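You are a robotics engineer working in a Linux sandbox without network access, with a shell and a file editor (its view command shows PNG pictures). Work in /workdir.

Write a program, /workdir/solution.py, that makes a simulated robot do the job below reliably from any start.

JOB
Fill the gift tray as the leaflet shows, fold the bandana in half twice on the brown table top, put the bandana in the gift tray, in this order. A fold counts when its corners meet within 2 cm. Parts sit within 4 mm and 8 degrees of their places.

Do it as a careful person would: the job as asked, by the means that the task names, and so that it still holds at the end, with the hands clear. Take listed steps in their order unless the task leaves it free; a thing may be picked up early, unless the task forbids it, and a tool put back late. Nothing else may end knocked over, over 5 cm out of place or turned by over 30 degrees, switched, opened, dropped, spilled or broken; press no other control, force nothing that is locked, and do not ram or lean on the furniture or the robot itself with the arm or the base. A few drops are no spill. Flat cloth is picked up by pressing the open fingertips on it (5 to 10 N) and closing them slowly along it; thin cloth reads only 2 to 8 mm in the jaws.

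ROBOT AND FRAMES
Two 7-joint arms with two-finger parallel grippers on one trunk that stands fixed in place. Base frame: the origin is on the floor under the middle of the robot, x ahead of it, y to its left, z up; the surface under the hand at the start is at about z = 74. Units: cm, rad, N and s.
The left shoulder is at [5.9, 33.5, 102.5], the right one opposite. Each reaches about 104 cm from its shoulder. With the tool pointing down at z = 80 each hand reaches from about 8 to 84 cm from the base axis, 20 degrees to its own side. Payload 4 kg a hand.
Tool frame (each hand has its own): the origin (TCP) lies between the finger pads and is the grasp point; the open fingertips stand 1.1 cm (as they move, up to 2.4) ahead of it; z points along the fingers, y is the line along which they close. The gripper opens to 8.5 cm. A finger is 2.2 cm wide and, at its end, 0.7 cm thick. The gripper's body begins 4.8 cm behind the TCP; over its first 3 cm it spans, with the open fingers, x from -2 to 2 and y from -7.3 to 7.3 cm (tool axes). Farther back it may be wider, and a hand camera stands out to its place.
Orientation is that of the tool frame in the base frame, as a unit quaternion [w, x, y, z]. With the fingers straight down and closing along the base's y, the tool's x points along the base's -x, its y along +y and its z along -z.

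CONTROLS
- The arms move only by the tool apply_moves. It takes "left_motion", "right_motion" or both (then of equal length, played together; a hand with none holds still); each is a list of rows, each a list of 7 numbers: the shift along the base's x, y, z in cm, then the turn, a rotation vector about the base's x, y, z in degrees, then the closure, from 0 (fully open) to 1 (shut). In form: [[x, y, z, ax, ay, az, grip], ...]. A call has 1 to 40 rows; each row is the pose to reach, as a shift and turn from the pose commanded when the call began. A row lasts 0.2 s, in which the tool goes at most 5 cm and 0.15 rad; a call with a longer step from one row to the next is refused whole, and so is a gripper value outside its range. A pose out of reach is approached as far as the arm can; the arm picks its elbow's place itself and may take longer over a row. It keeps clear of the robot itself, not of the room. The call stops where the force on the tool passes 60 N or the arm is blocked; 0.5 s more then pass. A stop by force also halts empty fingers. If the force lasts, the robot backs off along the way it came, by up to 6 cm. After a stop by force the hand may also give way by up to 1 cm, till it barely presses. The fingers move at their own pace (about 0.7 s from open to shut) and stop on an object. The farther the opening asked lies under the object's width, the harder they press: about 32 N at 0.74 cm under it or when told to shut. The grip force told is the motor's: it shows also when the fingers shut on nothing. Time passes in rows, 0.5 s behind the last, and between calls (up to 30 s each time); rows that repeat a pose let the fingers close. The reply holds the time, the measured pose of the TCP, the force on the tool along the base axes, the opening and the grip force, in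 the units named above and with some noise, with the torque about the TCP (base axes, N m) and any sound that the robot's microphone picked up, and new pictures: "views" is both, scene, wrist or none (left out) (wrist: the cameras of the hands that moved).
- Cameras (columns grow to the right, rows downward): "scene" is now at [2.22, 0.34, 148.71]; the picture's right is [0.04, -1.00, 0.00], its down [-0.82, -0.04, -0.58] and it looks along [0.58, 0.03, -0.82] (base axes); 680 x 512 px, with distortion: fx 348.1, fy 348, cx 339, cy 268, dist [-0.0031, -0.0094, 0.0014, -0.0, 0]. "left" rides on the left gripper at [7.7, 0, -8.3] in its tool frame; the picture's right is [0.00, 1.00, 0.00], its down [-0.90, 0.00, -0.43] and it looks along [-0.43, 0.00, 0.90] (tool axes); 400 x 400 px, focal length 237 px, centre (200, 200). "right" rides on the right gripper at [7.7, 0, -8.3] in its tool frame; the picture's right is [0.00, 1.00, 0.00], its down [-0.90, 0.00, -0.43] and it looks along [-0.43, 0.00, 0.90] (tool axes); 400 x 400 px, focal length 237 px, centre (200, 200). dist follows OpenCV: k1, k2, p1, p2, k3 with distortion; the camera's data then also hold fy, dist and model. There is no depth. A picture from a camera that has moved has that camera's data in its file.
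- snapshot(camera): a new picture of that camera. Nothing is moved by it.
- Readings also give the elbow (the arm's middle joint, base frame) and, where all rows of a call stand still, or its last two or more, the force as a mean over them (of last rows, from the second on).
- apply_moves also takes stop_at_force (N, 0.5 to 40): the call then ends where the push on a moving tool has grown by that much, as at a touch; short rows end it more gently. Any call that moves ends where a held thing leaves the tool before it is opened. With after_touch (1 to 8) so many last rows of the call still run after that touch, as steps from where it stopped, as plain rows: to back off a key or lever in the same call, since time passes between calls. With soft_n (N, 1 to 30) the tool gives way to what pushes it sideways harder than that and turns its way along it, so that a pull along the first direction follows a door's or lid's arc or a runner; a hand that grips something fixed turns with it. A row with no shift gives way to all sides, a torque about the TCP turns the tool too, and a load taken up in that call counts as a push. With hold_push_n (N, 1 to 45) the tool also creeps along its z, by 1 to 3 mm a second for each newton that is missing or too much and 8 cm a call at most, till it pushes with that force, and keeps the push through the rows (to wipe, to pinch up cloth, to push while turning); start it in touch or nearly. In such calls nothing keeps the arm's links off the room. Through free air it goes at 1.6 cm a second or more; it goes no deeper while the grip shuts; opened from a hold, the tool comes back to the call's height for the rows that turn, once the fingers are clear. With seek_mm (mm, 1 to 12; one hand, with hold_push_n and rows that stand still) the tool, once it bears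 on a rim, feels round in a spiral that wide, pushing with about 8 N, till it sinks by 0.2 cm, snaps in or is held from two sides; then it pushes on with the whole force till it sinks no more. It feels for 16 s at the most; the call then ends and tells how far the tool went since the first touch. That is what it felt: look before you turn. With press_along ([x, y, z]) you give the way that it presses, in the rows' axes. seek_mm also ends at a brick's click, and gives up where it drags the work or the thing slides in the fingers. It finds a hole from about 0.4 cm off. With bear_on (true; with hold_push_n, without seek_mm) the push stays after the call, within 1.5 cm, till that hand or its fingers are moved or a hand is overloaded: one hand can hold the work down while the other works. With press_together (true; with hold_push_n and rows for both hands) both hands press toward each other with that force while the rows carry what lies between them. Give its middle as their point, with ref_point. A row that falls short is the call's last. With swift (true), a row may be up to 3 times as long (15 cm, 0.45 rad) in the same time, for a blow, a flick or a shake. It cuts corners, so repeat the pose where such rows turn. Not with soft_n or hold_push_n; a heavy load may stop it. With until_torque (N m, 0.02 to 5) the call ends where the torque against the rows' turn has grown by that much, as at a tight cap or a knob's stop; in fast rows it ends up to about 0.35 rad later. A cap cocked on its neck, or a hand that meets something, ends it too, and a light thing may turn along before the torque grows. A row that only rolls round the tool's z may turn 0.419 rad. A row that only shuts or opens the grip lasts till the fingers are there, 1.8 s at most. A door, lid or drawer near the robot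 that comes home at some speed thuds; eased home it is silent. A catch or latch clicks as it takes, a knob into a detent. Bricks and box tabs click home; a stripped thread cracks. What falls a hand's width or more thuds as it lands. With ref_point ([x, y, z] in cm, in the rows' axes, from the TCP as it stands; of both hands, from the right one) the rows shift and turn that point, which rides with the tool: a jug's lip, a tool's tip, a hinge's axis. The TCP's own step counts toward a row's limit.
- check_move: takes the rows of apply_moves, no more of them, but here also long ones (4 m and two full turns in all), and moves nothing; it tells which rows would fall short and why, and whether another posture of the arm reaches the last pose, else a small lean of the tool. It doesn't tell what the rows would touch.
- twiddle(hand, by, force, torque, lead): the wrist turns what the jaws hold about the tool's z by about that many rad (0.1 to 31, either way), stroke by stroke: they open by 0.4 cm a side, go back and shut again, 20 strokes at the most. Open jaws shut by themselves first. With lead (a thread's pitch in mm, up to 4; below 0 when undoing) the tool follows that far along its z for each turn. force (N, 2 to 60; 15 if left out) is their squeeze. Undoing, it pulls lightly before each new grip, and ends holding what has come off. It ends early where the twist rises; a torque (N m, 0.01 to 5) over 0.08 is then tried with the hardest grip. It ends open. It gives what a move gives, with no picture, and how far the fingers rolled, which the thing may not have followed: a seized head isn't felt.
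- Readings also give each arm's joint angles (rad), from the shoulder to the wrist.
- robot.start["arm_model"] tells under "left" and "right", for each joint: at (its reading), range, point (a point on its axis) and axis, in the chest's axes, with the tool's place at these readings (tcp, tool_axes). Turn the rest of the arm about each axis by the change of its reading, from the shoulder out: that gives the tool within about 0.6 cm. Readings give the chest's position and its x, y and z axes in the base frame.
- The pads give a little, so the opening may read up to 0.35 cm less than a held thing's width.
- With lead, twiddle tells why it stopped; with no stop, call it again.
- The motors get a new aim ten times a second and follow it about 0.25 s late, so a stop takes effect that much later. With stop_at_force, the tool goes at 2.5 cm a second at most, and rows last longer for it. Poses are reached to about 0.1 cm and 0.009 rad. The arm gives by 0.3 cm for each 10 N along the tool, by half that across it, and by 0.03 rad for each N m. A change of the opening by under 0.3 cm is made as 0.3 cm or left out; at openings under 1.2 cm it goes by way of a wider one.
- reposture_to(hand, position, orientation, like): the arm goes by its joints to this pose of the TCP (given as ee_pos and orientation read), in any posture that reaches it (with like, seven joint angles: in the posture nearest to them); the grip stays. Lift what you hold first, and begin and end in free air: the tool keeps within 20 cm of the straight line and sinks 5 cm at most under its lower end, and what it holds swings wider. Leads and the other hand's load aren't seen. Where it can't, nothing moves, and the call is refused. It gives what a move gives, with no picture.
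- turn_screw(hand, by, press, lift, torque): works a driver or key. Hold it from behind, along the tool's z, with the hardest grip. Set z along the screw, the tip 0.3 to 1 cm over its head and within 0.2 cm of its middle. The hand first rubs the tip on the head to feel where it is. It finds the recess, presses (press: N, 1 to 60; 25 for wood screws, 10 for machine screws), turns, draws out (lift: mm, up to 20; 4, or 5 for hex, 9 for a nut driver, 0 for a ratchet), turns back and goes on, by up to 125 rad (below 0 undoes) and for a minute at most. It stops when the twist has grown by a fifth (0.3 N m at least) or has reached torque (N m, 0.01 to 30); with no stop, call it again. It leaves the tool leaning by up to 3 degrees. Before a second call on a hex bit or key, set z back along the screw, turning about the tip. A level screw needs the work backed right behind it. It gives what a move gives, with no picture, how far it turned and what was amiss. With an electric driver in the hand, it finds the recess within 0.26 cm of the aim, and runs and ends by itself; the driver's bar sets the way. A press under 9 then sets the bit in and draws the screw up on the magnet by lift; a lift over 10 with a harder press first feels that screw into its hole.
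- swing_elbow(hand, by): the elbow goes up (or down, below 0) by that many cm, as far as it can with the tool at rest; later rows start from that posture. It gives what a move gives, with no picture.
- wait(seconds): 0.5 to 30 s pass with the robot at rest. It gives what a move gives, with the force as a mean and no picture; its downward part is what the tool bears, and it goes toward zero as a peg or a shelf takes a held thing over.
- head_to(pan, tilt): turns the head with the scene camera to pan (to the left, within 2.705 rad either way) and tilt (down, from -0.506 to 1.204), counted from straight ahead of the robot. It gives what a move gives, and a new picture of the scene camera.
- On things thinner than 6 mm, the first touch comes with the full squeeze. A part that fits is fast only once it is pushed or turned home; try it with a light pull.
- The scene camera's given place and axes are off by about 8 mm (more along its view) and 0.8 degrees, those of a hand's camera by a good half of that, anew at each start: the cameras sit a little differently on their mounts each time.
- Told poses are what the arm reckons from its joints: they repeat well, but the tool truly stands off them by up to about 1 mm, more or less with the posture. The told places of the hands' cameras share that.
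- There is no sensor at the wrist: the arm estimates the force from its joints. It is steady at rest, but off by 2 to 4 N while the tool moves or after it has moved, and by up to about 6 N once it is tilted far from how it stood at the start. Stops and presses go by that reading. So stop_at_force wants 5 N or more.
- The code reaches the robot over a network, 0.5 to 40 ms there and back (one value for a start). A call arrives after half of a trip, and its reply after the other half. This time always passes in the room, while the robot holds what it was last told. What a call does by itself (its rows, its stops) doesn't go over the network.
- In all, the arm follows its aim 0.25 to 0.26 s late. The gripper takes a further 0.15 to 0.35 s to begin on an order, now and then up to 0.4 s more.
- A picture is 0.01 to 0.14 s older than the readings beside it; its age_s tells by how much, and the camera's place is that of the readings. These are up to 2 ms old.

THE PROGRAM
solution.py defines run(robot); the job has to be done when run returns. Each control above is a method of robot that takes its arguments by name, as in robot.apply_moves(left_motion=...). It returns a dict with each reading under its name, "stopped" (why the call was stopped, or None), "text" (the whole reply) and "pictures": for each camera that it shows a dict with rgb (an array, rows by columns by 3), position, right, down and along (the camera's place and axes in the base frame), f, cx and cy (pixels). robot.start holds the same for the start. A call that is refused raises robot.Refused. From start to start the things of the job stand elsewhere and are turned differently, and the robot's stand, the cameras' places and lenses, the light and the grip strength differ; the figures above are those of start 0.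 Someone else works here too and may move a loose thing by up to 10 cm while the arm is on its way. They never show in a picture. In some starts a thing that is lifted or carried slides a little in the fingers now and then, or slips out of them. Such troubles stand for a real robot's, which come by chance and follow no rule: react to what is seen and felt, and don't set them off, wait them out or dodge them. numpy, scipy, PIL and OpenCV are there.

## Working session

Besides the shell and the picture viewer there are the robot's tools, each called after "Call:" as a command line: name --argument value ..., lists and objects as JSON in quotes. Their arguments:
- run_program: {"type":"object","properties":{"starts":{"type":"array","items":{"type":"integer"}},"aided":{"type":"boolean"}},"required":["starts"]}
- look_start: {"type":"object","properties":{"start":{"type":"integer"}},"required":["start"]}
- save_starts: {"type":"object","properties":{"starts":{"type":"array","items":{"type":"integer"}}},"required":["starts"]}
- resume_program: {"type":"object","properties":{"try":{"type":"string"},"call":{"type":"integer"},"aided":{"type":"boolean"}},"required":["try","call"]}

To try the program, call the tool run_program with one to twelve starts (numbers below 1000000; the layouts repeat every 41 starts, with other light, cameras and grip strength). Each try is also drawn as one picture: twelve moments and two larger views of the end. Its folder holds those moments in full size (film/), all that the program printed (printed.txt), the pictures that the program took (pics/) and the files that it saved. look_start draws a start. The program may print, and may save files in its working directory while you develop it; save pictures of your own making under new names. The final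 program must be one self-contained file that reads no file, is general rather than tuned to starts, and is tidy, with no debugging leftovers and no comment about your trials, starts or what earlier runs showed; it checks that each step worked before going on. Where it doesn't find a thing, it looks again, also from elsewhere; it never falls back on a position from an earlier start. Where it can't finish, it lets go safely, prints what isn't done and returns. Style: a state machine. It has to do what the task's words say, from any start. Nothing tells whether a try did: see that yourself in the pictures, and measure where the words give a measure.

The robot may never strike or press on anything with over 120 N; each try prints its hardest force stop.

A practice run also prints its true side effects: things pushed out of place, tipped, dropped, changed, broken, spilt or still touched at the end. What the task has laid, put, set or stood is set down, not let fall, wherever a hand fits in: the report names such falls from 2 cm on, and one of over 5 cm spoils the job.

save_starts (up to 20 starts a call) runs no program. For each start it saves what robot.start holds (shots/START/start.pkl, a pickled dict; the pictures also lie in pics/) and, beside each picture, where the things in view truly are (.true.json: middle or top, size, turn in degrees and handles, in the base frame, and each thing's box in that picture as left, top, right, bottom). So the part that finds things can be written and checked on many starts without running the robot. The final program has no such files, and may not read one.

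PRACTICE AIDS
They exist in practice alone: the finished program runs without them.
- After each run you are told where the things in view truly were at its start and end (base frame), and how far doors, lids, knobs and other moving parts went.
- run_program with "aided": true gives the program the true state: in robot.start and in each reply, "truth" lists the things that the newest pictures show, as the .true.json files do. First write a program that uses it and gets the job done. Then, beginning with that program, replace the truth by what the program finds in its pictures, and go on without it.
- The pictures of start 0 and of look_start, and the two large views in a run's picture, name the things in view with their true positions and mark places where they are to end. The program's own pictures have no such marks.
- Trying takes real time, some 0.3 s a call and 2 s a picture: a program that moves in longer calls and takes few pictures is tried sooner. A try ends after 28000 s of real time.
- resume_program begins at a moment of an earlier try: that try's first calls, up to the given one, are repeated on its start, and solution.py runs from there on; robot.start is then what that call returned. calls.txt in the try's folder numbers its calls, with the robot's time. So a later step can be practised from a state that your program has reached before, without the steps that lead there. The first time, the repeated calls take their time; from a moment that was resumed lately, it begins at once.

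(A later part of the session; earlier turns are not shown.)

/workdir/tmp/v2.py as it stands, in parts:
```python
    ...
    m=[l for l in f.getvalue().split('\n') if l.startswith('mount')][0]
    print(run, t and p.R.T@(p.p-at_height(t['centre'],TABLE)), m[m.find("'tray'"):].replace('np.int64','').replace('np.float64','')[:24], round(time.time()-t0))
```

```bash
cd /workdir && cat src/g_cloth.py
```

```text
# ---------------------------------------------------------------- handling the bandana

HELD = 5.                                           # how much of the folded bandana the fingers gather to draw it
FILLED = Solid(0, 10.3, (TRAY_SIZE[0], 7.8), 0, 8)  # the end of the tray that the parts take up


class Outline:
    """The bandana as one picture shows it lying at about the level z: its border, its four corners and its area."""

    def __init__(self, view, z):
        self.view, self.z = view, z
        borders = cv2.findContours(view.cloth().astype(np.uint8), cv2.RETR_EXTERNAL, cv2.CHAIN_APPROX_NONE)[0]
        pixels = max(borders, key=cv2.contourArea, default=np.zeros((1, 1, 2), int))[:, 0]
        self.border = view.ground(pixels, z)
        flat = self.border[:, :2].astype(np.float32)
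        self.area, self.corners = cv2.contourArea(flat), at_level(cv2.boxPoints(cv2.minAreaRect(flat)), z)
        hidden = view.cover({})[pixels[:, 1], pixels[:, 0]] | ~view.inside(pixels, 2)
        self.whole = self.area > 60 and hidden.mean() < .02
        for band in (2, 1) if self.whole else ():
            self.corners = np.array([self.corner(*np.roll(self.corners, -k, 0)[[0, 1, 3]], band) for k in range(4)])
        self.middle = self.corners.mean(0)

    def corner(self, point, one, other, band):
        """Where the two stretches of the border cross that run from about this point toward its two neighbours."""
        lines = []
        for end in (one, other):
            along, aside, _ = frame(*point, heading(end - point)).inv(self.border).T
            near = (along > 1) & (along < .45 * norm(end - point)) & (np.abs(aside) < band)
            if near.sum() < 8:
                return point
            dx, dy, x, y = cv2.fitLine(self.border[near, :2].astype(np.float32), cv2.DIST_L1, 0, .01, .01).ravel()
            lines.append((-dy, dx, dx * y - dy * x))
        return at_height(np.linalg.lstsq(np.array(lines)[:, :2], np.array(lines)[:, 2], rcond=None)[0], self.z)

    def halving(self, toward):
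        """The frame of the middle line that runs across this heading, and the size along and across that heading."""
        sides = np.roll(self.corners, -1, 0) - self.corners
        a, b, c, d = np.roll(self.corners, -np.argmax(sides @ towards(toward)), 0)
        across = (c + d - a - b) / 2
        return frame(*self.middle[:2], TABLE, nearest_turn(heading(across) + 90, toward, 180)), vec(norm(b + c - a - d) / 2, norm(across))

    def folds(self):
        """How often the bandana is folded in half, by the lengths of its sides; None if they fit no neat fold."""
        sides = np.sort(norm(np.roll(self.corners, -1, 0) - self.corners, axis=1))
        print('  sides', sides, self.area)  #D
        for count, halves, (under, over) in ((0, (2, 2, 2, 2), (5, 2)), (1, (1, 1, 2, 2), (2.2, 1.5)), (2, (1, 1, 1, 1), (2.2, 1.5))):
            excess = sides - np.multiply(halves, CLOTH_SIDE / 2)
            if -under < excess.min() and excess.max() < over:
                return count
        return None

    def dots(self):
        """The middles of the pattern's white dots."""
        view = self.view
        _, _, blobs, middles = cv2.connectedComponentsWithStats((view.cloth() & ~view.colour['teal']).astype(np.uint8))
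        points = view.ground(middles, self.z)
        across, down = (norm(view.ground(middles + step, self.z) - points, axis=1) for step in np.eye(2))
        area = blobs[:, cv2.CC_STAT_AREA] * across * down
        return points[(area > .55) & (area < 2) & (blobs[:, cv2.CC_STAT_AREA] > .55 * blobs[:, 2:4].max(1) ** 2)]

    def middle_line(self, toward, span):
        """As halving, but through the cloth's own middle at two places span apart, which the dots tell whatever its wrinkles.

        Also tells how much slack lies between these places."""
        line, size = self.halving(toward)
        dots = line.inv(self.dots())[:, :2]
        offsets, strays = dots - DOT_PITCH * np.round(dots / DOT_PITCH), []
        for place in (-span / 2, span / 2):
            weights = np.exp(-(norm(dots - (0, place), axis=1) / 8) ** 2) * (np.abs(offsets[:, 0]) < 1.1)
            if (weights > .25).sum() < 4:
                raise Trouble('the pattern of the bandana is not to be made out')
            strays.append(np.polyfit(dots[:, 1] - place, offsets, 1, w=weights)[1])
        (shift, _), (skew, slack) = np.mean(strays, 0), strays[0] - strays[1]
        print('  dots', len(dots), np.array(strays).ravel(), size)  #D
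        return line @ frame(shift, 0, 0, np.degrees(skew / span)), size[1], slack

    def unmoved_in(self, view):
        """Whether a later picture shows the pattern in the same place."""
        points = self.middle + np.array(list(itertools.product(*[np.arange(-22, 22, .4)] * 2, [0])))
        points = points[view.sees(points, {}) & self.view.sees(points, {}) & (norm(points - view.eye.p, axis=1) < 26)]
        then, now = (v.sample(v.project(points)[None], v.colour['teal'].astype(np.float32))[0] for v in (self.view, view))
        print('  unmoved', len(points), likeness(then, now))  #D
        return likeness(then, now) > .6


def likeness(a, b):
    return unit(a - a.mean()) @ unit(b - b.mean()) if len(a) else 0.


def symmetry(view, line):
    """How well the pattern's two halves agree about a line near a frame's y axis."""
    white = cv2.GaussianBlur(view.pattern().astype(np.float32), (0, 0), 3)
    grid, hidden = np.array(list(itertools.product(np.arange(3, 10, .25), np.arange(-14, 14, .25), [0]))), view.cover({}).astype(np.float32)

    def agreement(angle, shift):
        pixels = np.array([view.project((line @ frame(shift, 0, 0, angle))(grid * (side, 1, 1))) for side in (1, -1)])
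        return likeness(*view.sample(pixels, white)[:, (view.inside(pixels) & (view.sample(pixels, hidden) < .1)).all(0)])

    best = 0, 0
    for scale in (1, .2):
        angles, shifts = best[0] + scale * np.linspace(-4, 4, 11), best[1] + scale * np.linspace(-1.2, 1.2, 13)
        best = max(itertools.product(angles, shifts), key=lambda guess: agreement(*guess))
    print('! sym %.1f %.2f %.2f' % (*best, agreement(*best)))  #D
    return agreement(*best)


class Crease:
    """A fold line in the fingers, and the way that it is to take.

    hands tells for each hand its place along the line, its lean along it and the side that it faces. A waypoint is
    the x, y and z of the fingertips' middle, the heading in which the line leads, and how far the fingers tilt back."""

    def __init__(self, body, hands, opening, take, lift, lay):
        self.body, self.hands, self.opening = body, hands, opening
        self.take, self.lift, self.lay = vec(*take), np.array(lift, float), np.array(lay, float)

    def spread(self, by):
        """The same with the hands farther apart."""
        hands = {hand: (place + np.sign(place) * by / 2, lean, side) for hand, (place, lean, side) in self.hands.items()}
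        return Crease(self.body, hands, self.opening, self.take, self.lift, self.lay)

    def tool(self, hand, waypoint, opening):
        place, lean, side = self.hands[hand]
        line = frame(*waypoint[:4]).shifted(1.1 * abs(np.sin(np.radians(lean))) * UP)
        axes = line.R @ turn((0, waypoint[4], 0)) @ turn((lean, 0, 0)) @ turn((0, 0, 90 * side)) @ FINGERS_DOWN
        return Frame(line((0, place, 0)) - axes[:, 2] * tip_reach(opening), axes)

    def ways(self, waypoints, opening=0., step=None):
        """Each hand's stances at the waypoints, or at every step between them."""
        if step:
            counts = [int(max(norm((b - a)[:3]) / step, np.abs((b - a)[3:]).max() / 5)) + 2 for a, b in zip(waypoints, waypoints[1:])]
            waypoints = np.vstack([np.linspace(a, b, n)[1:] for a, b, n in zip(waypoints, waypoints[1:], counts)])
        ways = {}
        for hand in self.hands:
            yaw = self.body.arms[hand].stance(self.tool(hand, self.take, 0), 0).yaw - self.take[3]
            ways[hand] = [Stance.of(self.tool(hand, waypoint, opening), yaw + waypoint[3], opening) for waypoint in waypoints]
        return ways

    def strain(self):
        """How awkward the way is for the arms; without end where one can't reach or would come too near the trunk."""
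        cost = 0
        for hand, waypoint in itertools.product(self.hands, [self.take, self.lift[-1], *self.lay]):
            arm, tool = self.body.arms[hand], self.tool(hand, waypoint, 0)
            span, twist = arm.span(tool), self.ways([waypoint])[hand][0].yaw - arm.bearing(tool.p) - 180
            if not ARM_SPAN[0] + 3 < span < ARM_SPAN[1] or norm(tool((0, 0, -WRIST_TO_TCP))[:2]) < 27 or abs(twist) > 170:
                return np.inf
            cost += (max(span - 64, 40 - span, 0) / 8) ** 2 + (twist / 170) ** 4 + (self.hands[hand][1] / 40) ** 2
        return cost


def draping(end, length, tilts):
    """The waypoints by which a hanging length of cloth brushes the table, so that it trails, and is laid."""
    steps = (length + 6.3, length + 1.8, tilts[0]), (length - 1.7, length - 1.2, tilts[0]), (0, 1, tilts[1])
    return [(*(end[:2] - back * towards(end[2])[:2]), TABLE + height, end[2], tilt) for back, height, tilt in steps]


class Folder:
    """Folds the bandana by lifting its middle line and laying it down trailing, and carries it by its last crease."""

    def __init__(self, body, scene):
        self.body, self.scene = body, scene
        self.place, self.leading, self.folds = scene.cloth_middle, 180., 0   # leading: the heading of its last crease

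    def outline(self):
        """Looks at the bandana from above, from place after place until one picture shows all of it."""
        for further, spin in ((0, 0), (5, 0), (10, 30), (16, -90), (24, 90)):
            yaw = nearest_turn(self.leading - self.body.arms['right'].bearing(self.place), 180, 180 if self.folds == 1 else 90)
            view = self.scene.look(at_height(self.place, TABLE), (44, 24, 24)[self.folds] + further, yaw + spin)
            outline = Outline(view, self.scene.floor(self.place[None]).item() + (.12, .4, .6)[self.folds])
            print('  outline', outline.whole, round(outline.area), outline.corners[:, :2].ravel())  #D
            if outline.area > 60:
                self.place = outline.middle
            if outline.whole:
                return outline
        raise Trouble('the bandana is not to be seen whole')

    def free_ends(self, ideal, headings, run, width):
        """Places and headings (x, y, heading) to which the cloth can be laid over bare table, the best first."""
        scene, ends = self.scene, []
        swept = np.array([(x, y, 1) for x in np.linspace(-run, 2.5, 7) for y in np.linspace(-width / 2, width / 2, 7)])
        for x, y, toward in itertools.product(range(36, 76, 2), range(-24, 33, 4), headings):
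            points = frame(x, y, TABLE, toward)(swept)
            if scene.on_table(points[[0, 6, -7, -1]]) and scene.clearance(points) > 2.9:
                ends.append(vec(x, y, toward))
        return sorted(ends, key=ideal)

    def clears(self, crease, length, width):
        """Whether the hands, and the cloth while it hangs from them, keep off the things all along the way."""
        fingers = np.vstack(hand_points(2))
        way = np.vstack([np.linspace(a, b, 4) for a, b in zip([crease.lift[-1], *crease.lay], crease.lay)])
        hanging = np.array([(x, y, z) for x in (-2, 2) for y in np.linspace(-width / 2, width / 2, 7) for z in (-length - 1, -length / 2)])
        return (all(self.scene.clearance(crease.tool(hand, waypoint, 0)(fingers)) > .6 for hand in crease.hands for waypoint in way)
                and all(self.scene.clearance(frame(*waypoint[:4])(hanging)) > .5 for waypoint in way[:4]))

    def approach(self, crease):
        """The ways by which the hands, one after the other, come beside their places, and then together over them."""
        ways = {hand: [self.body.stance(hand)] for hand in crease.hands}
        over = crease.ways([crease.take + (0, 0, 5, 0, 0)], crease.opening)
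        for hand in sorted(crease.hands, reverse=True):
            aside = over[hand][0].but(by=(-2, 8 if hand == 'left' else -8, 3))
            for stance in self.scene.way(ways[hand][0], aside):
                for other, way in ways.items():
                    way.append(stance if other == hand else way[-1])
        return {hand: way[1:] + over[hand] for hand, way in ways.items()}

    def easiest(self, creases, length=0., width=0.):
        """Of the creases, each with a cost, the best that the arms can carry through; None if there is none."""
        ranked = sorted(((cost + crease.strain(), crease) for cost, crease in creases), key=lambda entry: entry[0])
        for cost, crease in ranked[:150]:
            if cost < np.inf and self.clears(crease, length, width):
                onward = crease.ways(np.vstack([crease.take, crease.lift, crease.lay]))
                ways = {hand: way + onward[hand] for hand, way in self.approach(crease).items()}
                if ('left' in ways or self.body.can_go('right', ways['right'])) and self.body.can_go_together(ways):
                    print('! crease', round(cost, 1), *[np.array(v) for v in crease.hands.values()], crease.take[[0, 1, 3]], crease.lay[-1][[0, 1, 3]])  #D
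                    return crease
        return None

    def carry(self, crease, waypoints, step, opening=0., rest=0):
        stopped = self.body.go(crease.ways(waypoints, opening, step), rest=rest)
        if stopped:
            raise Trouble(f'the hands were stopped at the bandana: {stopped}')

    def hover(self, crease, outline):
        """Brings the open hands over the line. False if the bandana has been moved meanwhile."""
        stopped = self.body.go(self.approach(crease))
        if stopped:
            raise Trouble(f'the hands did not get to the bandana: {stopped}')
        return outline.unmoved_in(self.body.view('right'))

    def knead(self, crease, pushes, waypoints, openings):
        """Presses the fingertips on the cloth and takes them slowly through the openings, the left hand a little ahead."""
        rows = {}
        for hand, push in pushes.items():
            way = [crease.ways([waypoint], opening)[hand][0] for waypoint, opening in zip(waypoints, openings)]
            pressing = [self.body.arms[hand].braced(stance, push) for stance in way]
            later = 2 * (hand == 'right')
            rows[hand] = ([pressing[0].but(by=.03 * push * UP)] + pressing[:1] * (2 + later) + pressing + pressing[-1:] * (3 - later)
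                          + [way[-1].but(by=.3 * UP)] * 2)
        self.body.send(rows, {})

    def pinch(self, crease, pushes, closing=None):
        """Gathers the cloth between the fingers, which shut along the waypoints closing if there are any."""
        closing = closing or [crease.take] * 9
        self.carry(crease, [crease.take + (0, 0, 5, 0, 0), closing[0] + (0, 0, .8, 0, 0)], 2, crease.opening)
        moved()  #D
        self.knead(crease, pushes, closing, np.linspace(crease.opening, 0, len(closing)))
        moved(crease)  #D

    def even(self, crease):
        """Whether each hand's picture shows that it has gathered as much cloth from one side as from the other."""
        line = frame(*crease.take[:4])
        return min(symmetry(self.body.view(hand), line @ frame(0, place, .2)) for hand, (place, _, _) in crease.hands.items()) > .8

    def holds(self, crease, least, most=9.):
        return all(least < self.body.width(hand) < most for hand in crease.hands)

    def let_go(self, crease, waypoint, opening, onward=0.):
        """Opens the fingers, and draws them off the crease the way that they lean."""
        tilt = np.radians(waypoint[4])
        lifted = waypoint + (0, 0, opening / 2 * abs(np.sin(tilt)), 0, 0)
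        off = lifted + np.r_[(4 * np.sin(tilt) + onward) * towards(waypoint[3])[:2], 4 * np.cos(tilt), 0, 0]
        self.body.go(crease.ways([lifted], opening))
        self.body.go(crease.ways([off, off + (0, 0, 8, 0, -waypoint[4])], opening), step=2.5)

    def lift_and_lay(self, crease, least):
        """Lifts what the fingers have pinched and lays it down. False if it wasn't held, and has been left as it was."""
        low = crease.take + (crease.lift[0] - crease.take) * 3.5 / (crease.lift[0] - crease.take)[2]
        self.carry(crease, [crease.take, low], 1.5, rest=1)
        print('  low', [self.body.width(hand) for hand in crease.hands])  #D
        if not self.holds(crease, least):
            self.carry(crease, [low, crease.take + (0, 0, .7, 0, 0)], 1.5)
            return False
        self.carry(crease, [low, *crease.lift, crease.lay[0]], 2, rest=3)
        probe('hang', crease.lay[0][3])  #D
        self.carry(crease, crease.lay, 1.5)
        probe('laid', crease.lay[-1][3])  #D
        return True

    def finish(self, crease, held, least, slack=0.):
        """Lays the fold if it is well held, or else strokes the pinch out again; then takes the left hand away."""
        if held and self.lift_and_lay(crease.spread(slack), least):
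            self.let_go(crease.spread(slack), crease.lay[-1], 2.4)
            self.leading, self.folds = crease.lay[-1][3], self.folds + 1
            self.place = at_height(crease.lay[-1], TABLE) - 6 * towards(self.leading)
        else:
            print('! undo', [self.body.width(hand) for hand in crease.hands])  #D
            self.knead(crease, dict.fromkeys(crease.hands, 8), [crease.take] * 6, np.linspace(0, crease.opening + .8, 6))
            self.let_go(crease, crease.take + (0, 0, 1, 0, 0), crease.opening + .8)
        self.scene.park('left')

    def press(self, point, push=0., shift=np.zeros(3), spin=0.):
        """Presses the shut fingers on the bandana at a point, and slides and turns them. False if the hand can't do that."""
        arm, now, hand = self.body.arms['right'], self.body.stance('right'), np.vstack(hand_points(0))
        yaws = sorted((arm.bearing(point) + yaw for yaw in (180, 135, 225, 90, 270)), key=lambda yaw: abs(yaw - now.yaw))
        for lean, yaw in itertools.product((0, 15, 30, 45), yaws):
            down = Stance.by_tips(point, yaw, lean * level(point + shift / 2 - arm.shoulder), 0)
            down = down.but(by=(point[2] - down.tool(hand)[:, 2].min()) * UP)
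            end = Stance(down.p + shift, yaw + spin, down.lean, 0)
            over, way = down.but(by=6 * UP), [down, arm.braced(down, push), arm.braced(end, push), end, end.but(by=6 * UP)]
            if (all(self.scene.clearance(stance.tool(hand)) > .3 and arm.span(stance.tool) < ARM_SPAN[1] for stance in (down, end))
                    and self.body.can_go('right', self.scene.way(now, over) + way)):
                self.scene.travel('right', over, CRUISE - 4)
                self.body.move('right', *way, step=1)
                return True
        return False

    def draw_smooth(self, outline):
        """Draws the open bandana by its right side toward the middle of the table: it trails, and its wrinkles even out."""
        line, (_, width) = outline.halving(180)
        tow, facing, draws = width / 2 - 2.5, heading(line.R[:, 1]), []
        start = line((0, tow, .1))
        square = np.array(list(itertools.product(*[np.linspace(-width / 2, width / 2, 7)] * 2, [1])))
        for course, length in itertools.product(range(-130, -59, 5), range(7, 35, 3)):
            trailing = course + 2 * np.degrees(np.arctan(np.tan(np.radians(facing - course) / 2) * np.exp(-length / tow)))
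            shift = length * towards(course)
            end = frame(*(start + shift - tow * towards(trailing)), trailing)
            overhang = max(self.scene.table[0, 0] - end(square)[:, 0].min(), 0)
            if self.scene.clearance(end(square)) > 2.9:
                cost = ((end.p[0] - 53) / 14) ** 2 + ((end.p[1] - 6) / 8) ** 2 + ((trailing + 90) / 12) ** 2 + overhang ** 2
                draws.append((cost, shift, trailing - facing, end.p))
        for _, shift, spin, self.place in sorted(draws, key=lambda draw: draw[0]):
            if self.press(start, 4, shift, spin):
                print('! draw', line.p[:2], round(facing), self.place[:2], round(facing + spin), self.body.stance('right').lean)  #D
                return
        raise Trouble('the bandana cannot be drawn smooth')

    def first_fold(self, outline, attempt):
        """Both hands take the middle line near its ends, and lay the bandana toward the robot."""
        line, width, slack = outline.middle_line(180, 8 * DOT_PITCH)
        place, opening = CLOTH_SIDE / 2 - 2 - slack / 2, (3.2, 5.7)[attempt % 2]
        take, length, creases = vec(*line((0, 0, .1)), heading(line.R[:, 0]) % 360, 0), (CLOTH_SIDE - opening) / 2, []

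        def ideal(end):
            return (norm(end[:2] - (49, 4)) / 8) ** 2

        ends = self.free_ends(ideal, [180], 24, 35)[:16]
        for end, tilts, left, right in itertools.product(ends, ((15, 30), (30, 30), (15, 20)), (0, 15), (0, -15, -30)):
            hands = {'left': (-place, left, 1), 'right': (place, right, -1)}
            lay = draping(end, length, tilts)
            crease = Crease(self.body, hands, opening, take, [(*take[:2], lay[0][2], take[3], tilts[0])], lay)
            creases.append((ideal(end) + (30 - tilts[1]) / 5, crease))
        crease = self.easiest(creases, length, width)
        if crease is None:
            self.draw_smooth(outline)
        if crease is None or not self.hover(crease, outline):
            return self.scene.park('left')
        self.pinch(crease, {'left': 8, 'right': 8})
        self.finish(crease, self.holds(crease, .12) and (attempt > 2 or self.even(crease)), .12, slack)

    def second_fold(self, outline, attempt):
        """The hands stand one behind the other on the middle line and take both layers."""
        line, width, _ = outline.middle_line(self.leading + 90, 9)
        opening = (6, 5.6, 6.4)[attempt % 3]
        take, length, creases = vec(*line((0, 0, .2)), heading(line.R[:, 0]) % 360, 0), (CLOTH_SIDE - opening) / 2 + 1, []

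        def ideal(end):
            return (norm(end[:2] - 12 * towards(end[2])[:2] - (53, 17)) / 8) ** 2

        ends = self.free_ends(ideal, [take[3]], 24, 20)[:20]
        for end, tilt, (left, right) in itertools.product(ends, (15, 30), ((0, 25), (10, 35), (20, 45))):
            hands = {'left': (width / 2 - 3.6, left, -1), 'right': (3.4 - width / 2, right, 1)}
            lay = draping(end, length, (tilt, 30))
            creases.append((ideal(end), Crease(self.body, hands, opening, take, [(*take[:2], lay[0][2], take[3], 0)], lay)))
        crease = self.easiest(creases, length, width)
        if crease is None:
            raise Trouble('there is no room for the second fold')
        if not self.hover(crease, outline):
            return self.scene.park('left')
        self.pinch(crease, {'left': 25, 'right': 15})
        self.finish(crease, self.holds(crease, .26, .7), .26)

    def lanes(self, outline, tray):
        """The ways to draw the folded bandana over the table to a wall of the tray at this pose.

        Each is a cost, the frame of the bed, and the places and headings (x, y, heading) of the hand."""
        scene, (line, (size, width)), lanes = self.scene, outline.halving(self.leading), []
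        start, trail = line @ frame(size / 2 - HELD), size - HELD
        cloth = np.array(list(itertools.product(np.linspace(-trail, 2.5, 4), np.linspace(-width / 2, width / 2, 5), [1])))
        t = np.linspace(0, 1, 31)[:, None]
        for entry, run_up in itertools.product((0, 90, 180), (5, 12, 20)):
            bed = tray @ frame(0, BED_Y, TRAY_WALL, entry)
            a, b, c, d = start.p, start((8, 0, 0)), bed((-14 - run_up, 0, 0)), bed((-14, 0, 0))
            tail, lane = start((-.7 * trail, 0, 0)), []
            for point in (1 - t) ** 3 * a + 3 * t * (1 - t) * ((1 - t) * b + t * c) + t ** 3 * d:
                lane.append((*point[:2], nearest_turn(heading(point - tail), self.leading)))
                tail = point - .7 * trail * level(point - tail)
            askew, bend = angle_between(towards(lane[-1][2]), bed.R[:, 0]), np.ptp(np.array(lane)[:, 2])
            if askew > 22 or bend > 65:
                continue
            swept = np.vstack([frame(x, y, TABLE, toward)(cloth) for x, y, toward in lane[::3]])
            beyond = scene.table[0, 0] - swept[:, 0].min()
            if (beyond < 3.5 and FILLED.distance(tray.inv(swept)).min() > 1.5 and scene.clearance(swept, scene.tray, *scene.riders(scene.tray)) > 2
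                    and norm(np.vstack([swept, bed.p]) - self.body.arms['right'].shoulder, axis=1).max() < 92):
                lanes.append(((askew / 12) ** 2 + (bend / 45) ** 2 + max(beyond, 0) / 2, bed, lane[3::3]))
        return lanes

    def stow(self, outline):
        """One finger pins the folded bandana while the other gathers its crease. It is drawn into the tray with its end
        trailing all the way: hanging free, its layers would part."""
        tray, opening, creases = self.scene.placed[self.scene.tray], HELD + 1.2, []
        line, (size, _) = outline.halving(self.leading)
        closing = [vec(*line((size / 2 - HELD + w / 2, 0, .3)), heading(line.R[:, 0]), 0) for w in np.linspace(opening, 0, 9)]
        closing = [vec(*waypoint[:3], nearest_turn(waypoint[3], self.leading), 0) for waypoint in closing]
        for (cost, bed, lane), tilt, lean, side in itertools.product(self.lanes(outline, tray), (20, 0), (0, 15, -15, 30, -30), (1, -1)):
            toward, end = nearest_turn(heading(bed.R[:, 0]), lane[-1][2]), size / 2 - HELD + 1.2
            lift = [(x, y, TABLE + np.interp(norm((x, y) - bed.p[:2]), (14, 21), (7.4, 4.6)), course, tilt) for x, y, course in lane]
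            lay = [(*bed((x, 0, z)), toward, t) for x, z, t in ((-11, 7, tilt), (-8, 7, tilt), (end - 4, 4, 8), (end, 1, 8))]
            creases.append((cost + (20 - tilt) / 10, Crease(self.body, {'right': (0, lean, side)}, opening, closing[-1], lift, lay)))
        crease = self.easiest(creases)
        if crease is None:
            raise Trouble('there is no way into the tray')
        if not self.hover(crease, outline):
            return False
        self.pinch(crease, {'right': 20}, closing)
        laid = self.holds(crease, .33) and self.lift_and_lay(crease, .26)
        self.let_go(crease, crease.lay[-1] if laid else crease.take + (0, 0, .7, 0, 0), 2.6, 2)
        if laid:
            self.place, self.leading = tray((0, BED_Y, 0)), crease.lay[-1][3]
        return laid

    def overhang(self, outline):
        """How far the bandana reaches beyond its bed in the tray; below zero if it lies within."""
        bed = self.scene.placed[self.scene.tray] @ frame(0, BED_Y)
        return (np.abs(bed.inv(outline.border)[:, :2]) - (TRAY_SIZE[0] / 2 - TRAY_WALL, TRAY_SIZE[1] / 2 - TRAY_WALL + BED_Y)).max()

    def smooth(self, outline):
        """Pats the crease down that was gripped, and slides the bandana to the middle of its bed."""
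        line, (size, width) = outline.halving(self.leading)
        shift = at_height(self.scene.placed[self.scene.tray]((0, BED_Y, 0)) - outline.middle, 0)
        top = TRAY_WALL + .55
        self.press(line((size / 2 - 2, 0, top)))
        self.press(line((size / 2 - 2.5, 2.5 - width / 2, top)))
        if norm(shift) > 1:
            self.press(line((0, 0, top)) + 4 * unit(shift), shift=shift)

    def put_down(self):
        """Lowers whatever the hands hold of the bandana, and lets go."""
        holding = [hand for hand in HANDS if self.body.asked[hand] == 0 and self.body.width(hand) > .12]
        if holding:
            self.body.go({hand: [self.body.stance(hand).but(z=TABLE + 3.5)] for hand in holding}, step=.5, stop_at_force=8)
            self.place = self.body.tool(holding[0]).p
        self.body.go({hand: [self.body.stance(hand).but(opening=2.4)] for hand in HANDS})
```

```bash
cd /workdir && grep -v '^[0-9]' runs/135_start287/calls.log | sed -n '/check_bandana/,$p' | cut -c1-200; python3 - <<'E'
import cv2,numpy as np
n=['223_right','227_left','228_right','238_right','242_right','253_right','258_right','273_right','275_right','278_right','288_right','294_right']
im=[cv2.putText(cv2.imread(f'/workdir/runs/135_start287/pics/{k}.png'),k,(5,20),0,.6,(0,0,255),2) for k in n]
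cv2.imwrite('/workdir/tmp/m.png',np.vstack([np.hstack(im[i:i+4]) for i in (0,4,8)]))
E
```

```text
STATE check_bandana None 0
  outline True 1036 [39.22 47.09 41.53 17.07 73.92 17.15 71.78 50.48]
  sides [30.11 32.39 32.74 33.4 ] 1035.9851934341532
STATE draw_bandana None 0
! draw [56.61 32.95] -86 [57.43  4.98] -90 [12.19  9.37]
STATE check_bandana None 1
  outline True 1057 [ 40.39  21.4   40.96  -9.6   73.38 -10.21  72.63  23.34]
  sides [31.   32.3  32.43 33.57] 1057.1497486693318
STATE fold_once None 0
  dots 41 [-0.02 -0.19  0.01 -0.09] [32.34 32.28]
  check every row is in reach
! crease 2.5 [-14.55   0.     1.  ] [14.55  0.   -1.  ] [ 56.85   6.23 181.1 ] [ 54.   4. 180.]
  unmoved 2167 0.8971196322025954
! sym 1.6 0.56 0.94
! sym -1.4 1.44 0.99
  low [0.2, 0.23]
STATE check_bandana None 0
  outline True 560 [ 52.56 -12.38  69.25 -12.59  69.06  20.96  52.27  20.76]
  sides [16.7  16.79 33.14 33.55] 559.543332648786
STATE fold_again None 0
  dots 18 [-0.08  0.33 -0.23  0.55] [33.34 16.74]
  check every row is in reach
! crease 4.7 [ 4.77  0.   -1.  ] [-4.97 25.    1.  ] [ 60.79   4.34 270.94] [ 52.     8.   270.94]
  unmoved 2556 0.814388582904654
! undo [0.81, 0.36]
STATE check_bandana None 1
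  outline True 545 [ 51.89  20.32  52.82 -12.01  69.24 -12.23  68.48  21.01]
  sides [16.42 16.6  32.34 33.25] 544.5803453456051
STATE fold_again None 1
  dots 18 [-0.21  0.48 -0.26  0.63] [32.8  16.51]
  check every row is in reach
! crease 4.6 [ 4.65  0.   -1.  ] [-4.85 25.    1.  ] [ 60.61   4.51 271.13] [ 52.     8.   271.13]
  unmoved 2690 0.8348917693971448
  low [0.33, 0.36]
STATE check_bandana None 0
  outline True 295 [42.85 21.85 43.83  5.17 60.78  5.42 60.4  25.  ]
  sides [16.7  16.95 17.83 19.58] 295.3905750853828
! untidy [16.7  16.95 17.83 19.58]
STATE turn_tray None 0
  confirm tray 50 0.98 [ 0.03  0.02 -0.  ]
STATE stow_bandana None 0
  check every row is in reach
! crease 2.1 [ 0  0 -1] [ 52.37  10.31 275.62] [ 57.25 -37.26 258.12]
  unmoved 2594 0.952430991546085
  low [0.56]
STATE check_bandana None 1
  outline True 286 [ 47.99 -38.94  63.9  -43.42  69.5  -25.17  52.07 -22.56]
  sides [16.53 16.88 17.63 19.09] 286.2866062072171
STATE smooth_bandana None 0
  confirm tray 66 1.0 [ 0.  0. -0.]
STATE check_bandana None 2
  outline True 292 [ 47.64 -38.5   63.82 -43.32  69.55 -25.24  51.99 -22.29]
  sides [16.78 16.88 17.81 18.96] 291.63465704079863
STATE smooth_bandana None 1
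  confirm tray 68 1.0 [ 0.01 -0.02 -0.  ]
STATE return_tray None 0
STATE finish None 0
the tray is filled, and the folded bandana lies in it; but the bandana did not lie neatly
```

View /workdir/tmp/m.png

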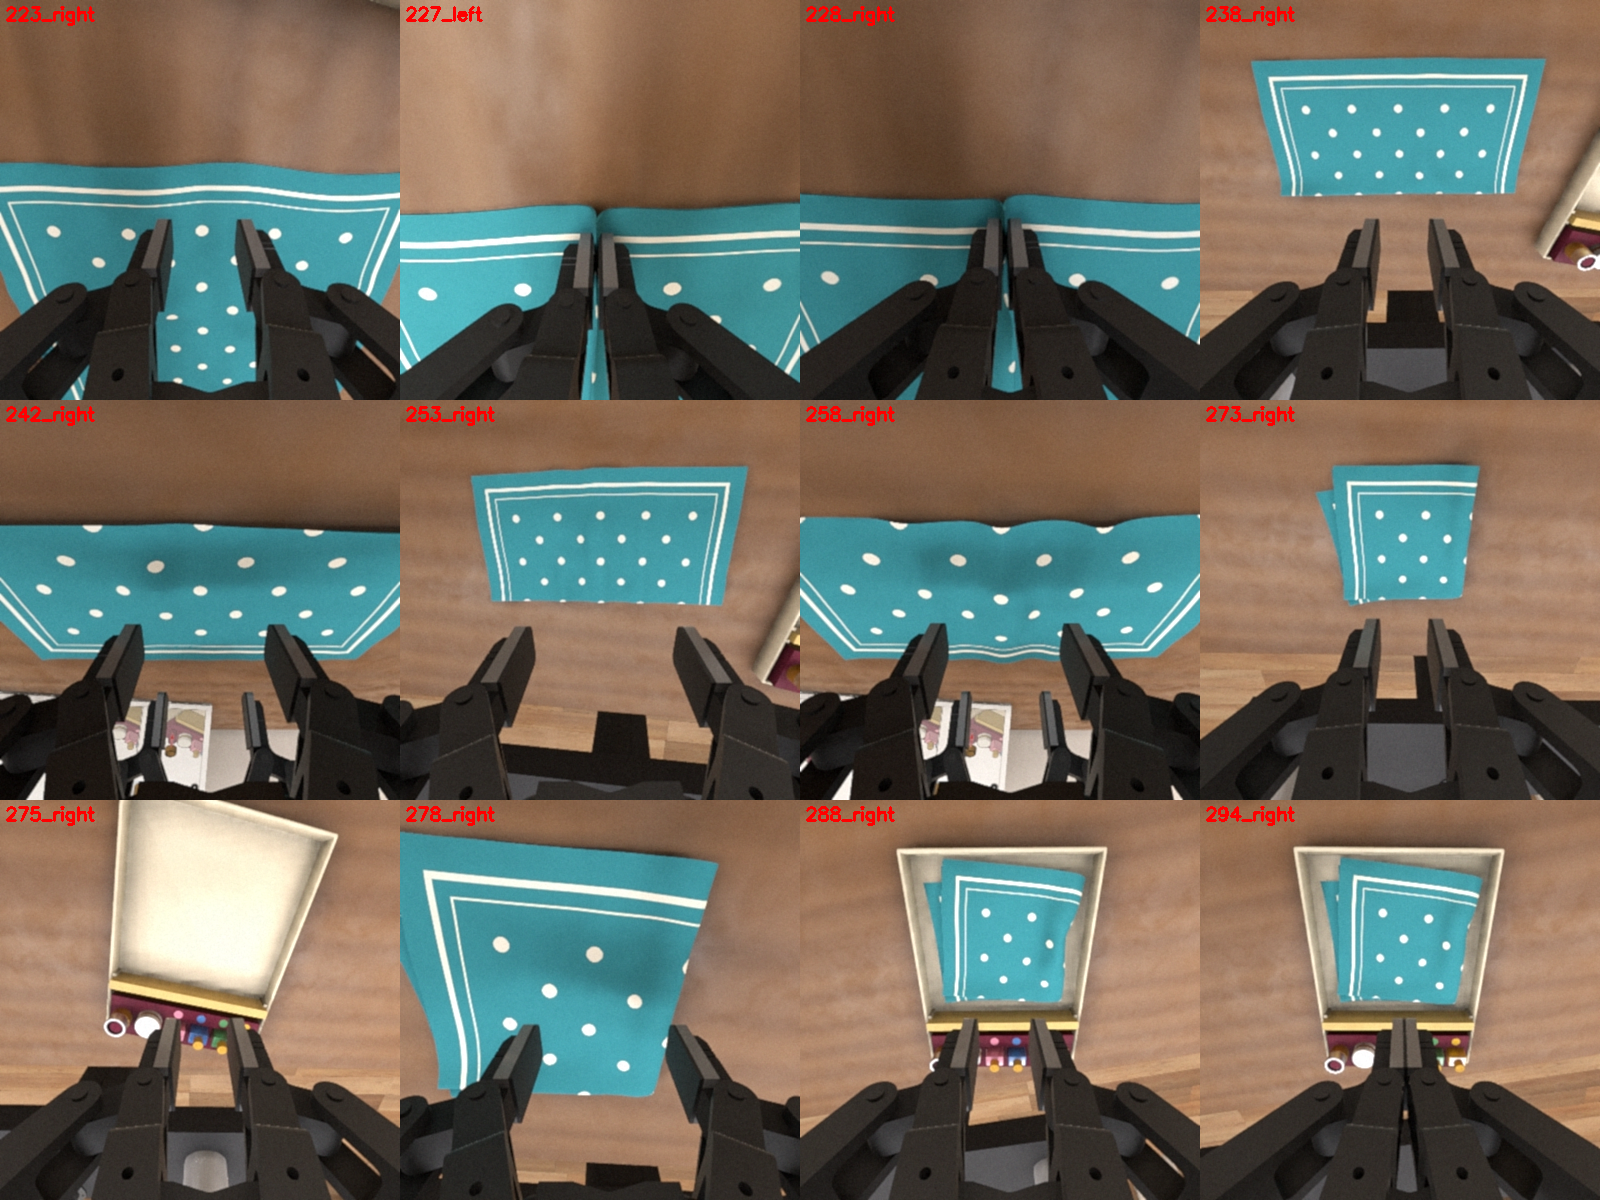

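```bash
cd /workdir && for f in $(ls -d runs/1[0-9][0-9]_* runs/9[0-9]_* | sort -V); do [ -f $f/calls.log ] && grep -q 'fold_again' $f/calls.log && echo "$f $(sed -n '/STATE fold_again/,/STATE turn_tray/p' $f/calls.log | grep -E '^  low|undo|untidy|sides' | sed 's/np.float64//g' | awk '{printf "%s |", $0}' | sed 's/  */ /g' | cut -c1-230)"; done | sed 's/runs\///' | sed -E 's/\] [0-9]+\.[0-9]+/]/g'
```

```text
110_start47  low [0.68, 0.32] | sides [16.46 16.71 17.37 17.55] |
110_start103  low [0.37, 0.37] | sides [16.54 16.72 16.8 16.93] |
111_start41  low [0.36, 0.36] | sides [16.67 17.02 17.14 17.39] |
111_start74  low [0.36, 0.36] | sides [16.64 16.66 16.9 17.15] |
111_start99 ! undo [0.35, 0.32] | sides [16.42 16.52 32.46 33.07] |! undo [0.35, 0.32] | sides [16.43 16.44 32.38 33.06] |! undo [0.4, 0.32] | sides [16.44 16.56 32.67 32.85] |! undo [0.4,
111_start111  low [0.4, 0.32] | sides [16.36 16.77 16.8 17.1 ] |
112_start10 ! undo [0.42, 0.3] | sides [16.49 16.67 31.13 33.19] |! undo [0.34, 0.34] | sides [16.53 16.63 32.05 32.98] |! undo [0.34, 0.3] | sides [16.45 16.85 32.39 33.04] |! undo [0.42,
112_start11  low [0.35, 0.35] | sides [16.55 17.04 17.06 17.47] |
112_start12  low [0.36, 0.28] | sides [16.76 16.77 16.97 17.1 ] |
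112_start13  low [0.36, 0.36] | sides [16.71 16.96 16.99 17.33] |
112_start15  low [0.36, 0.36] | sides [16.72 16.98 17.28 17.55] |
121_start206  low [0.4, 0.36] | sides [16.7 16.76 17.19 17.51] |
121_start207  low [0.36, 0.36] | sides [16.7 16.91 17.07 17.48] |
121_start213  low [0.38, 0.32] | sides [16.31 17. 17.37 18.48] |! untidy [16.31 17. 17.37 18.48] |
121_start230  low [0.36, 0.33] | sides [16.64 16.76 16.77 17.23] |
121_start237  low [0.35, 0.41] | sides [16.63 16.79 16.85 17.26] |
124_start209  low [0.35, 0.33] | sides [16.8 17.05 17.13 17.35] |
124_start210  low [0.35, 0.35] | sides [16.61 16.94 17.04 17.39] |
124_start214  low [0.47, 0.36] | sides [16.72 16.74 17.13 17.4 ] |
124_start219  low [0.4, 0.33] | sides [16.55 16.8 16.84 17.13] |
124_start223  low [0.41, 0.37] | sides [16.87 16.89 16.91 17.15] |
124_start224  low [0.36, 0.4] | sides [16.69 16.89 17. 17.33] |
124_start225  low [0.36, 0.36] | sides [16.66 16.81 17.04 17.34] |
129_start227  low [0.36, 0.31] | sides [16.39 16.44 16.65 16.67] |
129_start228  low [0.41, 0.32] | sides [16.76 16.77 17.01 17.18] |
129_start231  low [0.38, 0.35] | sides [16.53 16.76 17.13 17.32] |
129_start233  sides [16.51 16.59 33.15 33.37] | sides [16.56 16.61 33.2 33.41] | sides [16.52 16.61 33.03 33.37] | sides [16.5 16.52 33.17 33.36] | sides [16.53 16.57 33.19
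129_start235  low [0.36, 0.29] | sides [16.68 16.81 16.93 17.53] |
129_start239  low [0.36, 0.33] | sides [16.76 16.84 17.06 17.58] |
129_start240  low [0.36, 0.33] | sides [16.82 16.89 16.97 17.24] |
129_start241  low [0.36, 0.36] | sides [16.7 16.83 17.1 17.45] |
129_start242  low [0.36, 0.31] | sides [16.65 16.81 16.83 17. ] |
129_start243  low [0.37, 0.37] | sides [16.74 16.88 17. 17.37] |
129_start244  low [0.39, 0.36] | sides [16.62 16.71 16.81 17.15] |
132_start245  low [0.34, 0.34] | sides [16.68 16.96 17.06 17.46] |
132_start246  low [0.37, 0.37] | sides [16.63 16.91 17.06 17.34] |
132_start252  low [0.36, 0.36] | sides [16.68 16.87 16.93 17.41] |
132_start257  low [0.36, 0.32] | sides [16.62 17.03 17.29 17.33] |
132_start258  low [0.41, 0.37] | sides [16.6 16.86 16.93 17.21] |
132_start259  low [0.39, 0.32] | sides [16.66 16.82 16.84 17.37] |
132_start261  low [0.4, 0.36] | sides [16.61 16.75 16.94 17.03] |
132_start262  low [0.36, 0.36] | sides [16.58 16.68 16.78 16.83] |
132_start274  low [0.36, 0.33] | sides [16.55 16.74 16.8 16.94] |
132_start277  low [0.35, 0.32] | sides [16.73 16.75 16.87 17.14] |
132_start282  low [0.36, 0.33] | sides [16.67 16.89 17.07 17.1 ] |
135_start263  low [0.36, 0.28] | sides [16.96 17.01 17.11 17.15] |
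135_start267  low [0.36, 0.32] | sides [16.89 16.92 17.12 17.18] |
135_start275  low [0.36, 0.33] | sides [16.63 16.65 16.89 17.05] |
135_start279  low [0.35, 0.4] | sides [16.7 16.82 17.08 17.37] |
135_start287 ! undo [0.81, 0.36] | sides [16.42 16.6 32.34 33.25] | low [0.33, 0.36] | sides [16.7 16.95 17.83 19.58] |! untidy [16.7 16.95 17.83 19.58] |
135_start288  low [0.35, 0.31] | sides [16.65 16.66 16.97 17.41] |
135_start289  low [0.4, 0.4] | sides [16.53 16.76 17.15 17.25] |
135_start290  low [0.36, 0.4] | sides [16.68 16.82 17.05 17.44] |
135_start291  low [0.44, 0.33] | sides [16.61 17.2 17.21 17.8 ] |
135_start292  low [0.36, 0.4] | sides [16.68 16.99 17. 17.49] |
135_start293  low [0.42, 0.34] | sides [16.68 16.87 16.99 17.39] |
135_start297  low [0.35, 0.35] | sides [16.71 16.81 16.81 16.88] |ls: cannot access 'runs/9[0-9]_*': No such file or directory
```

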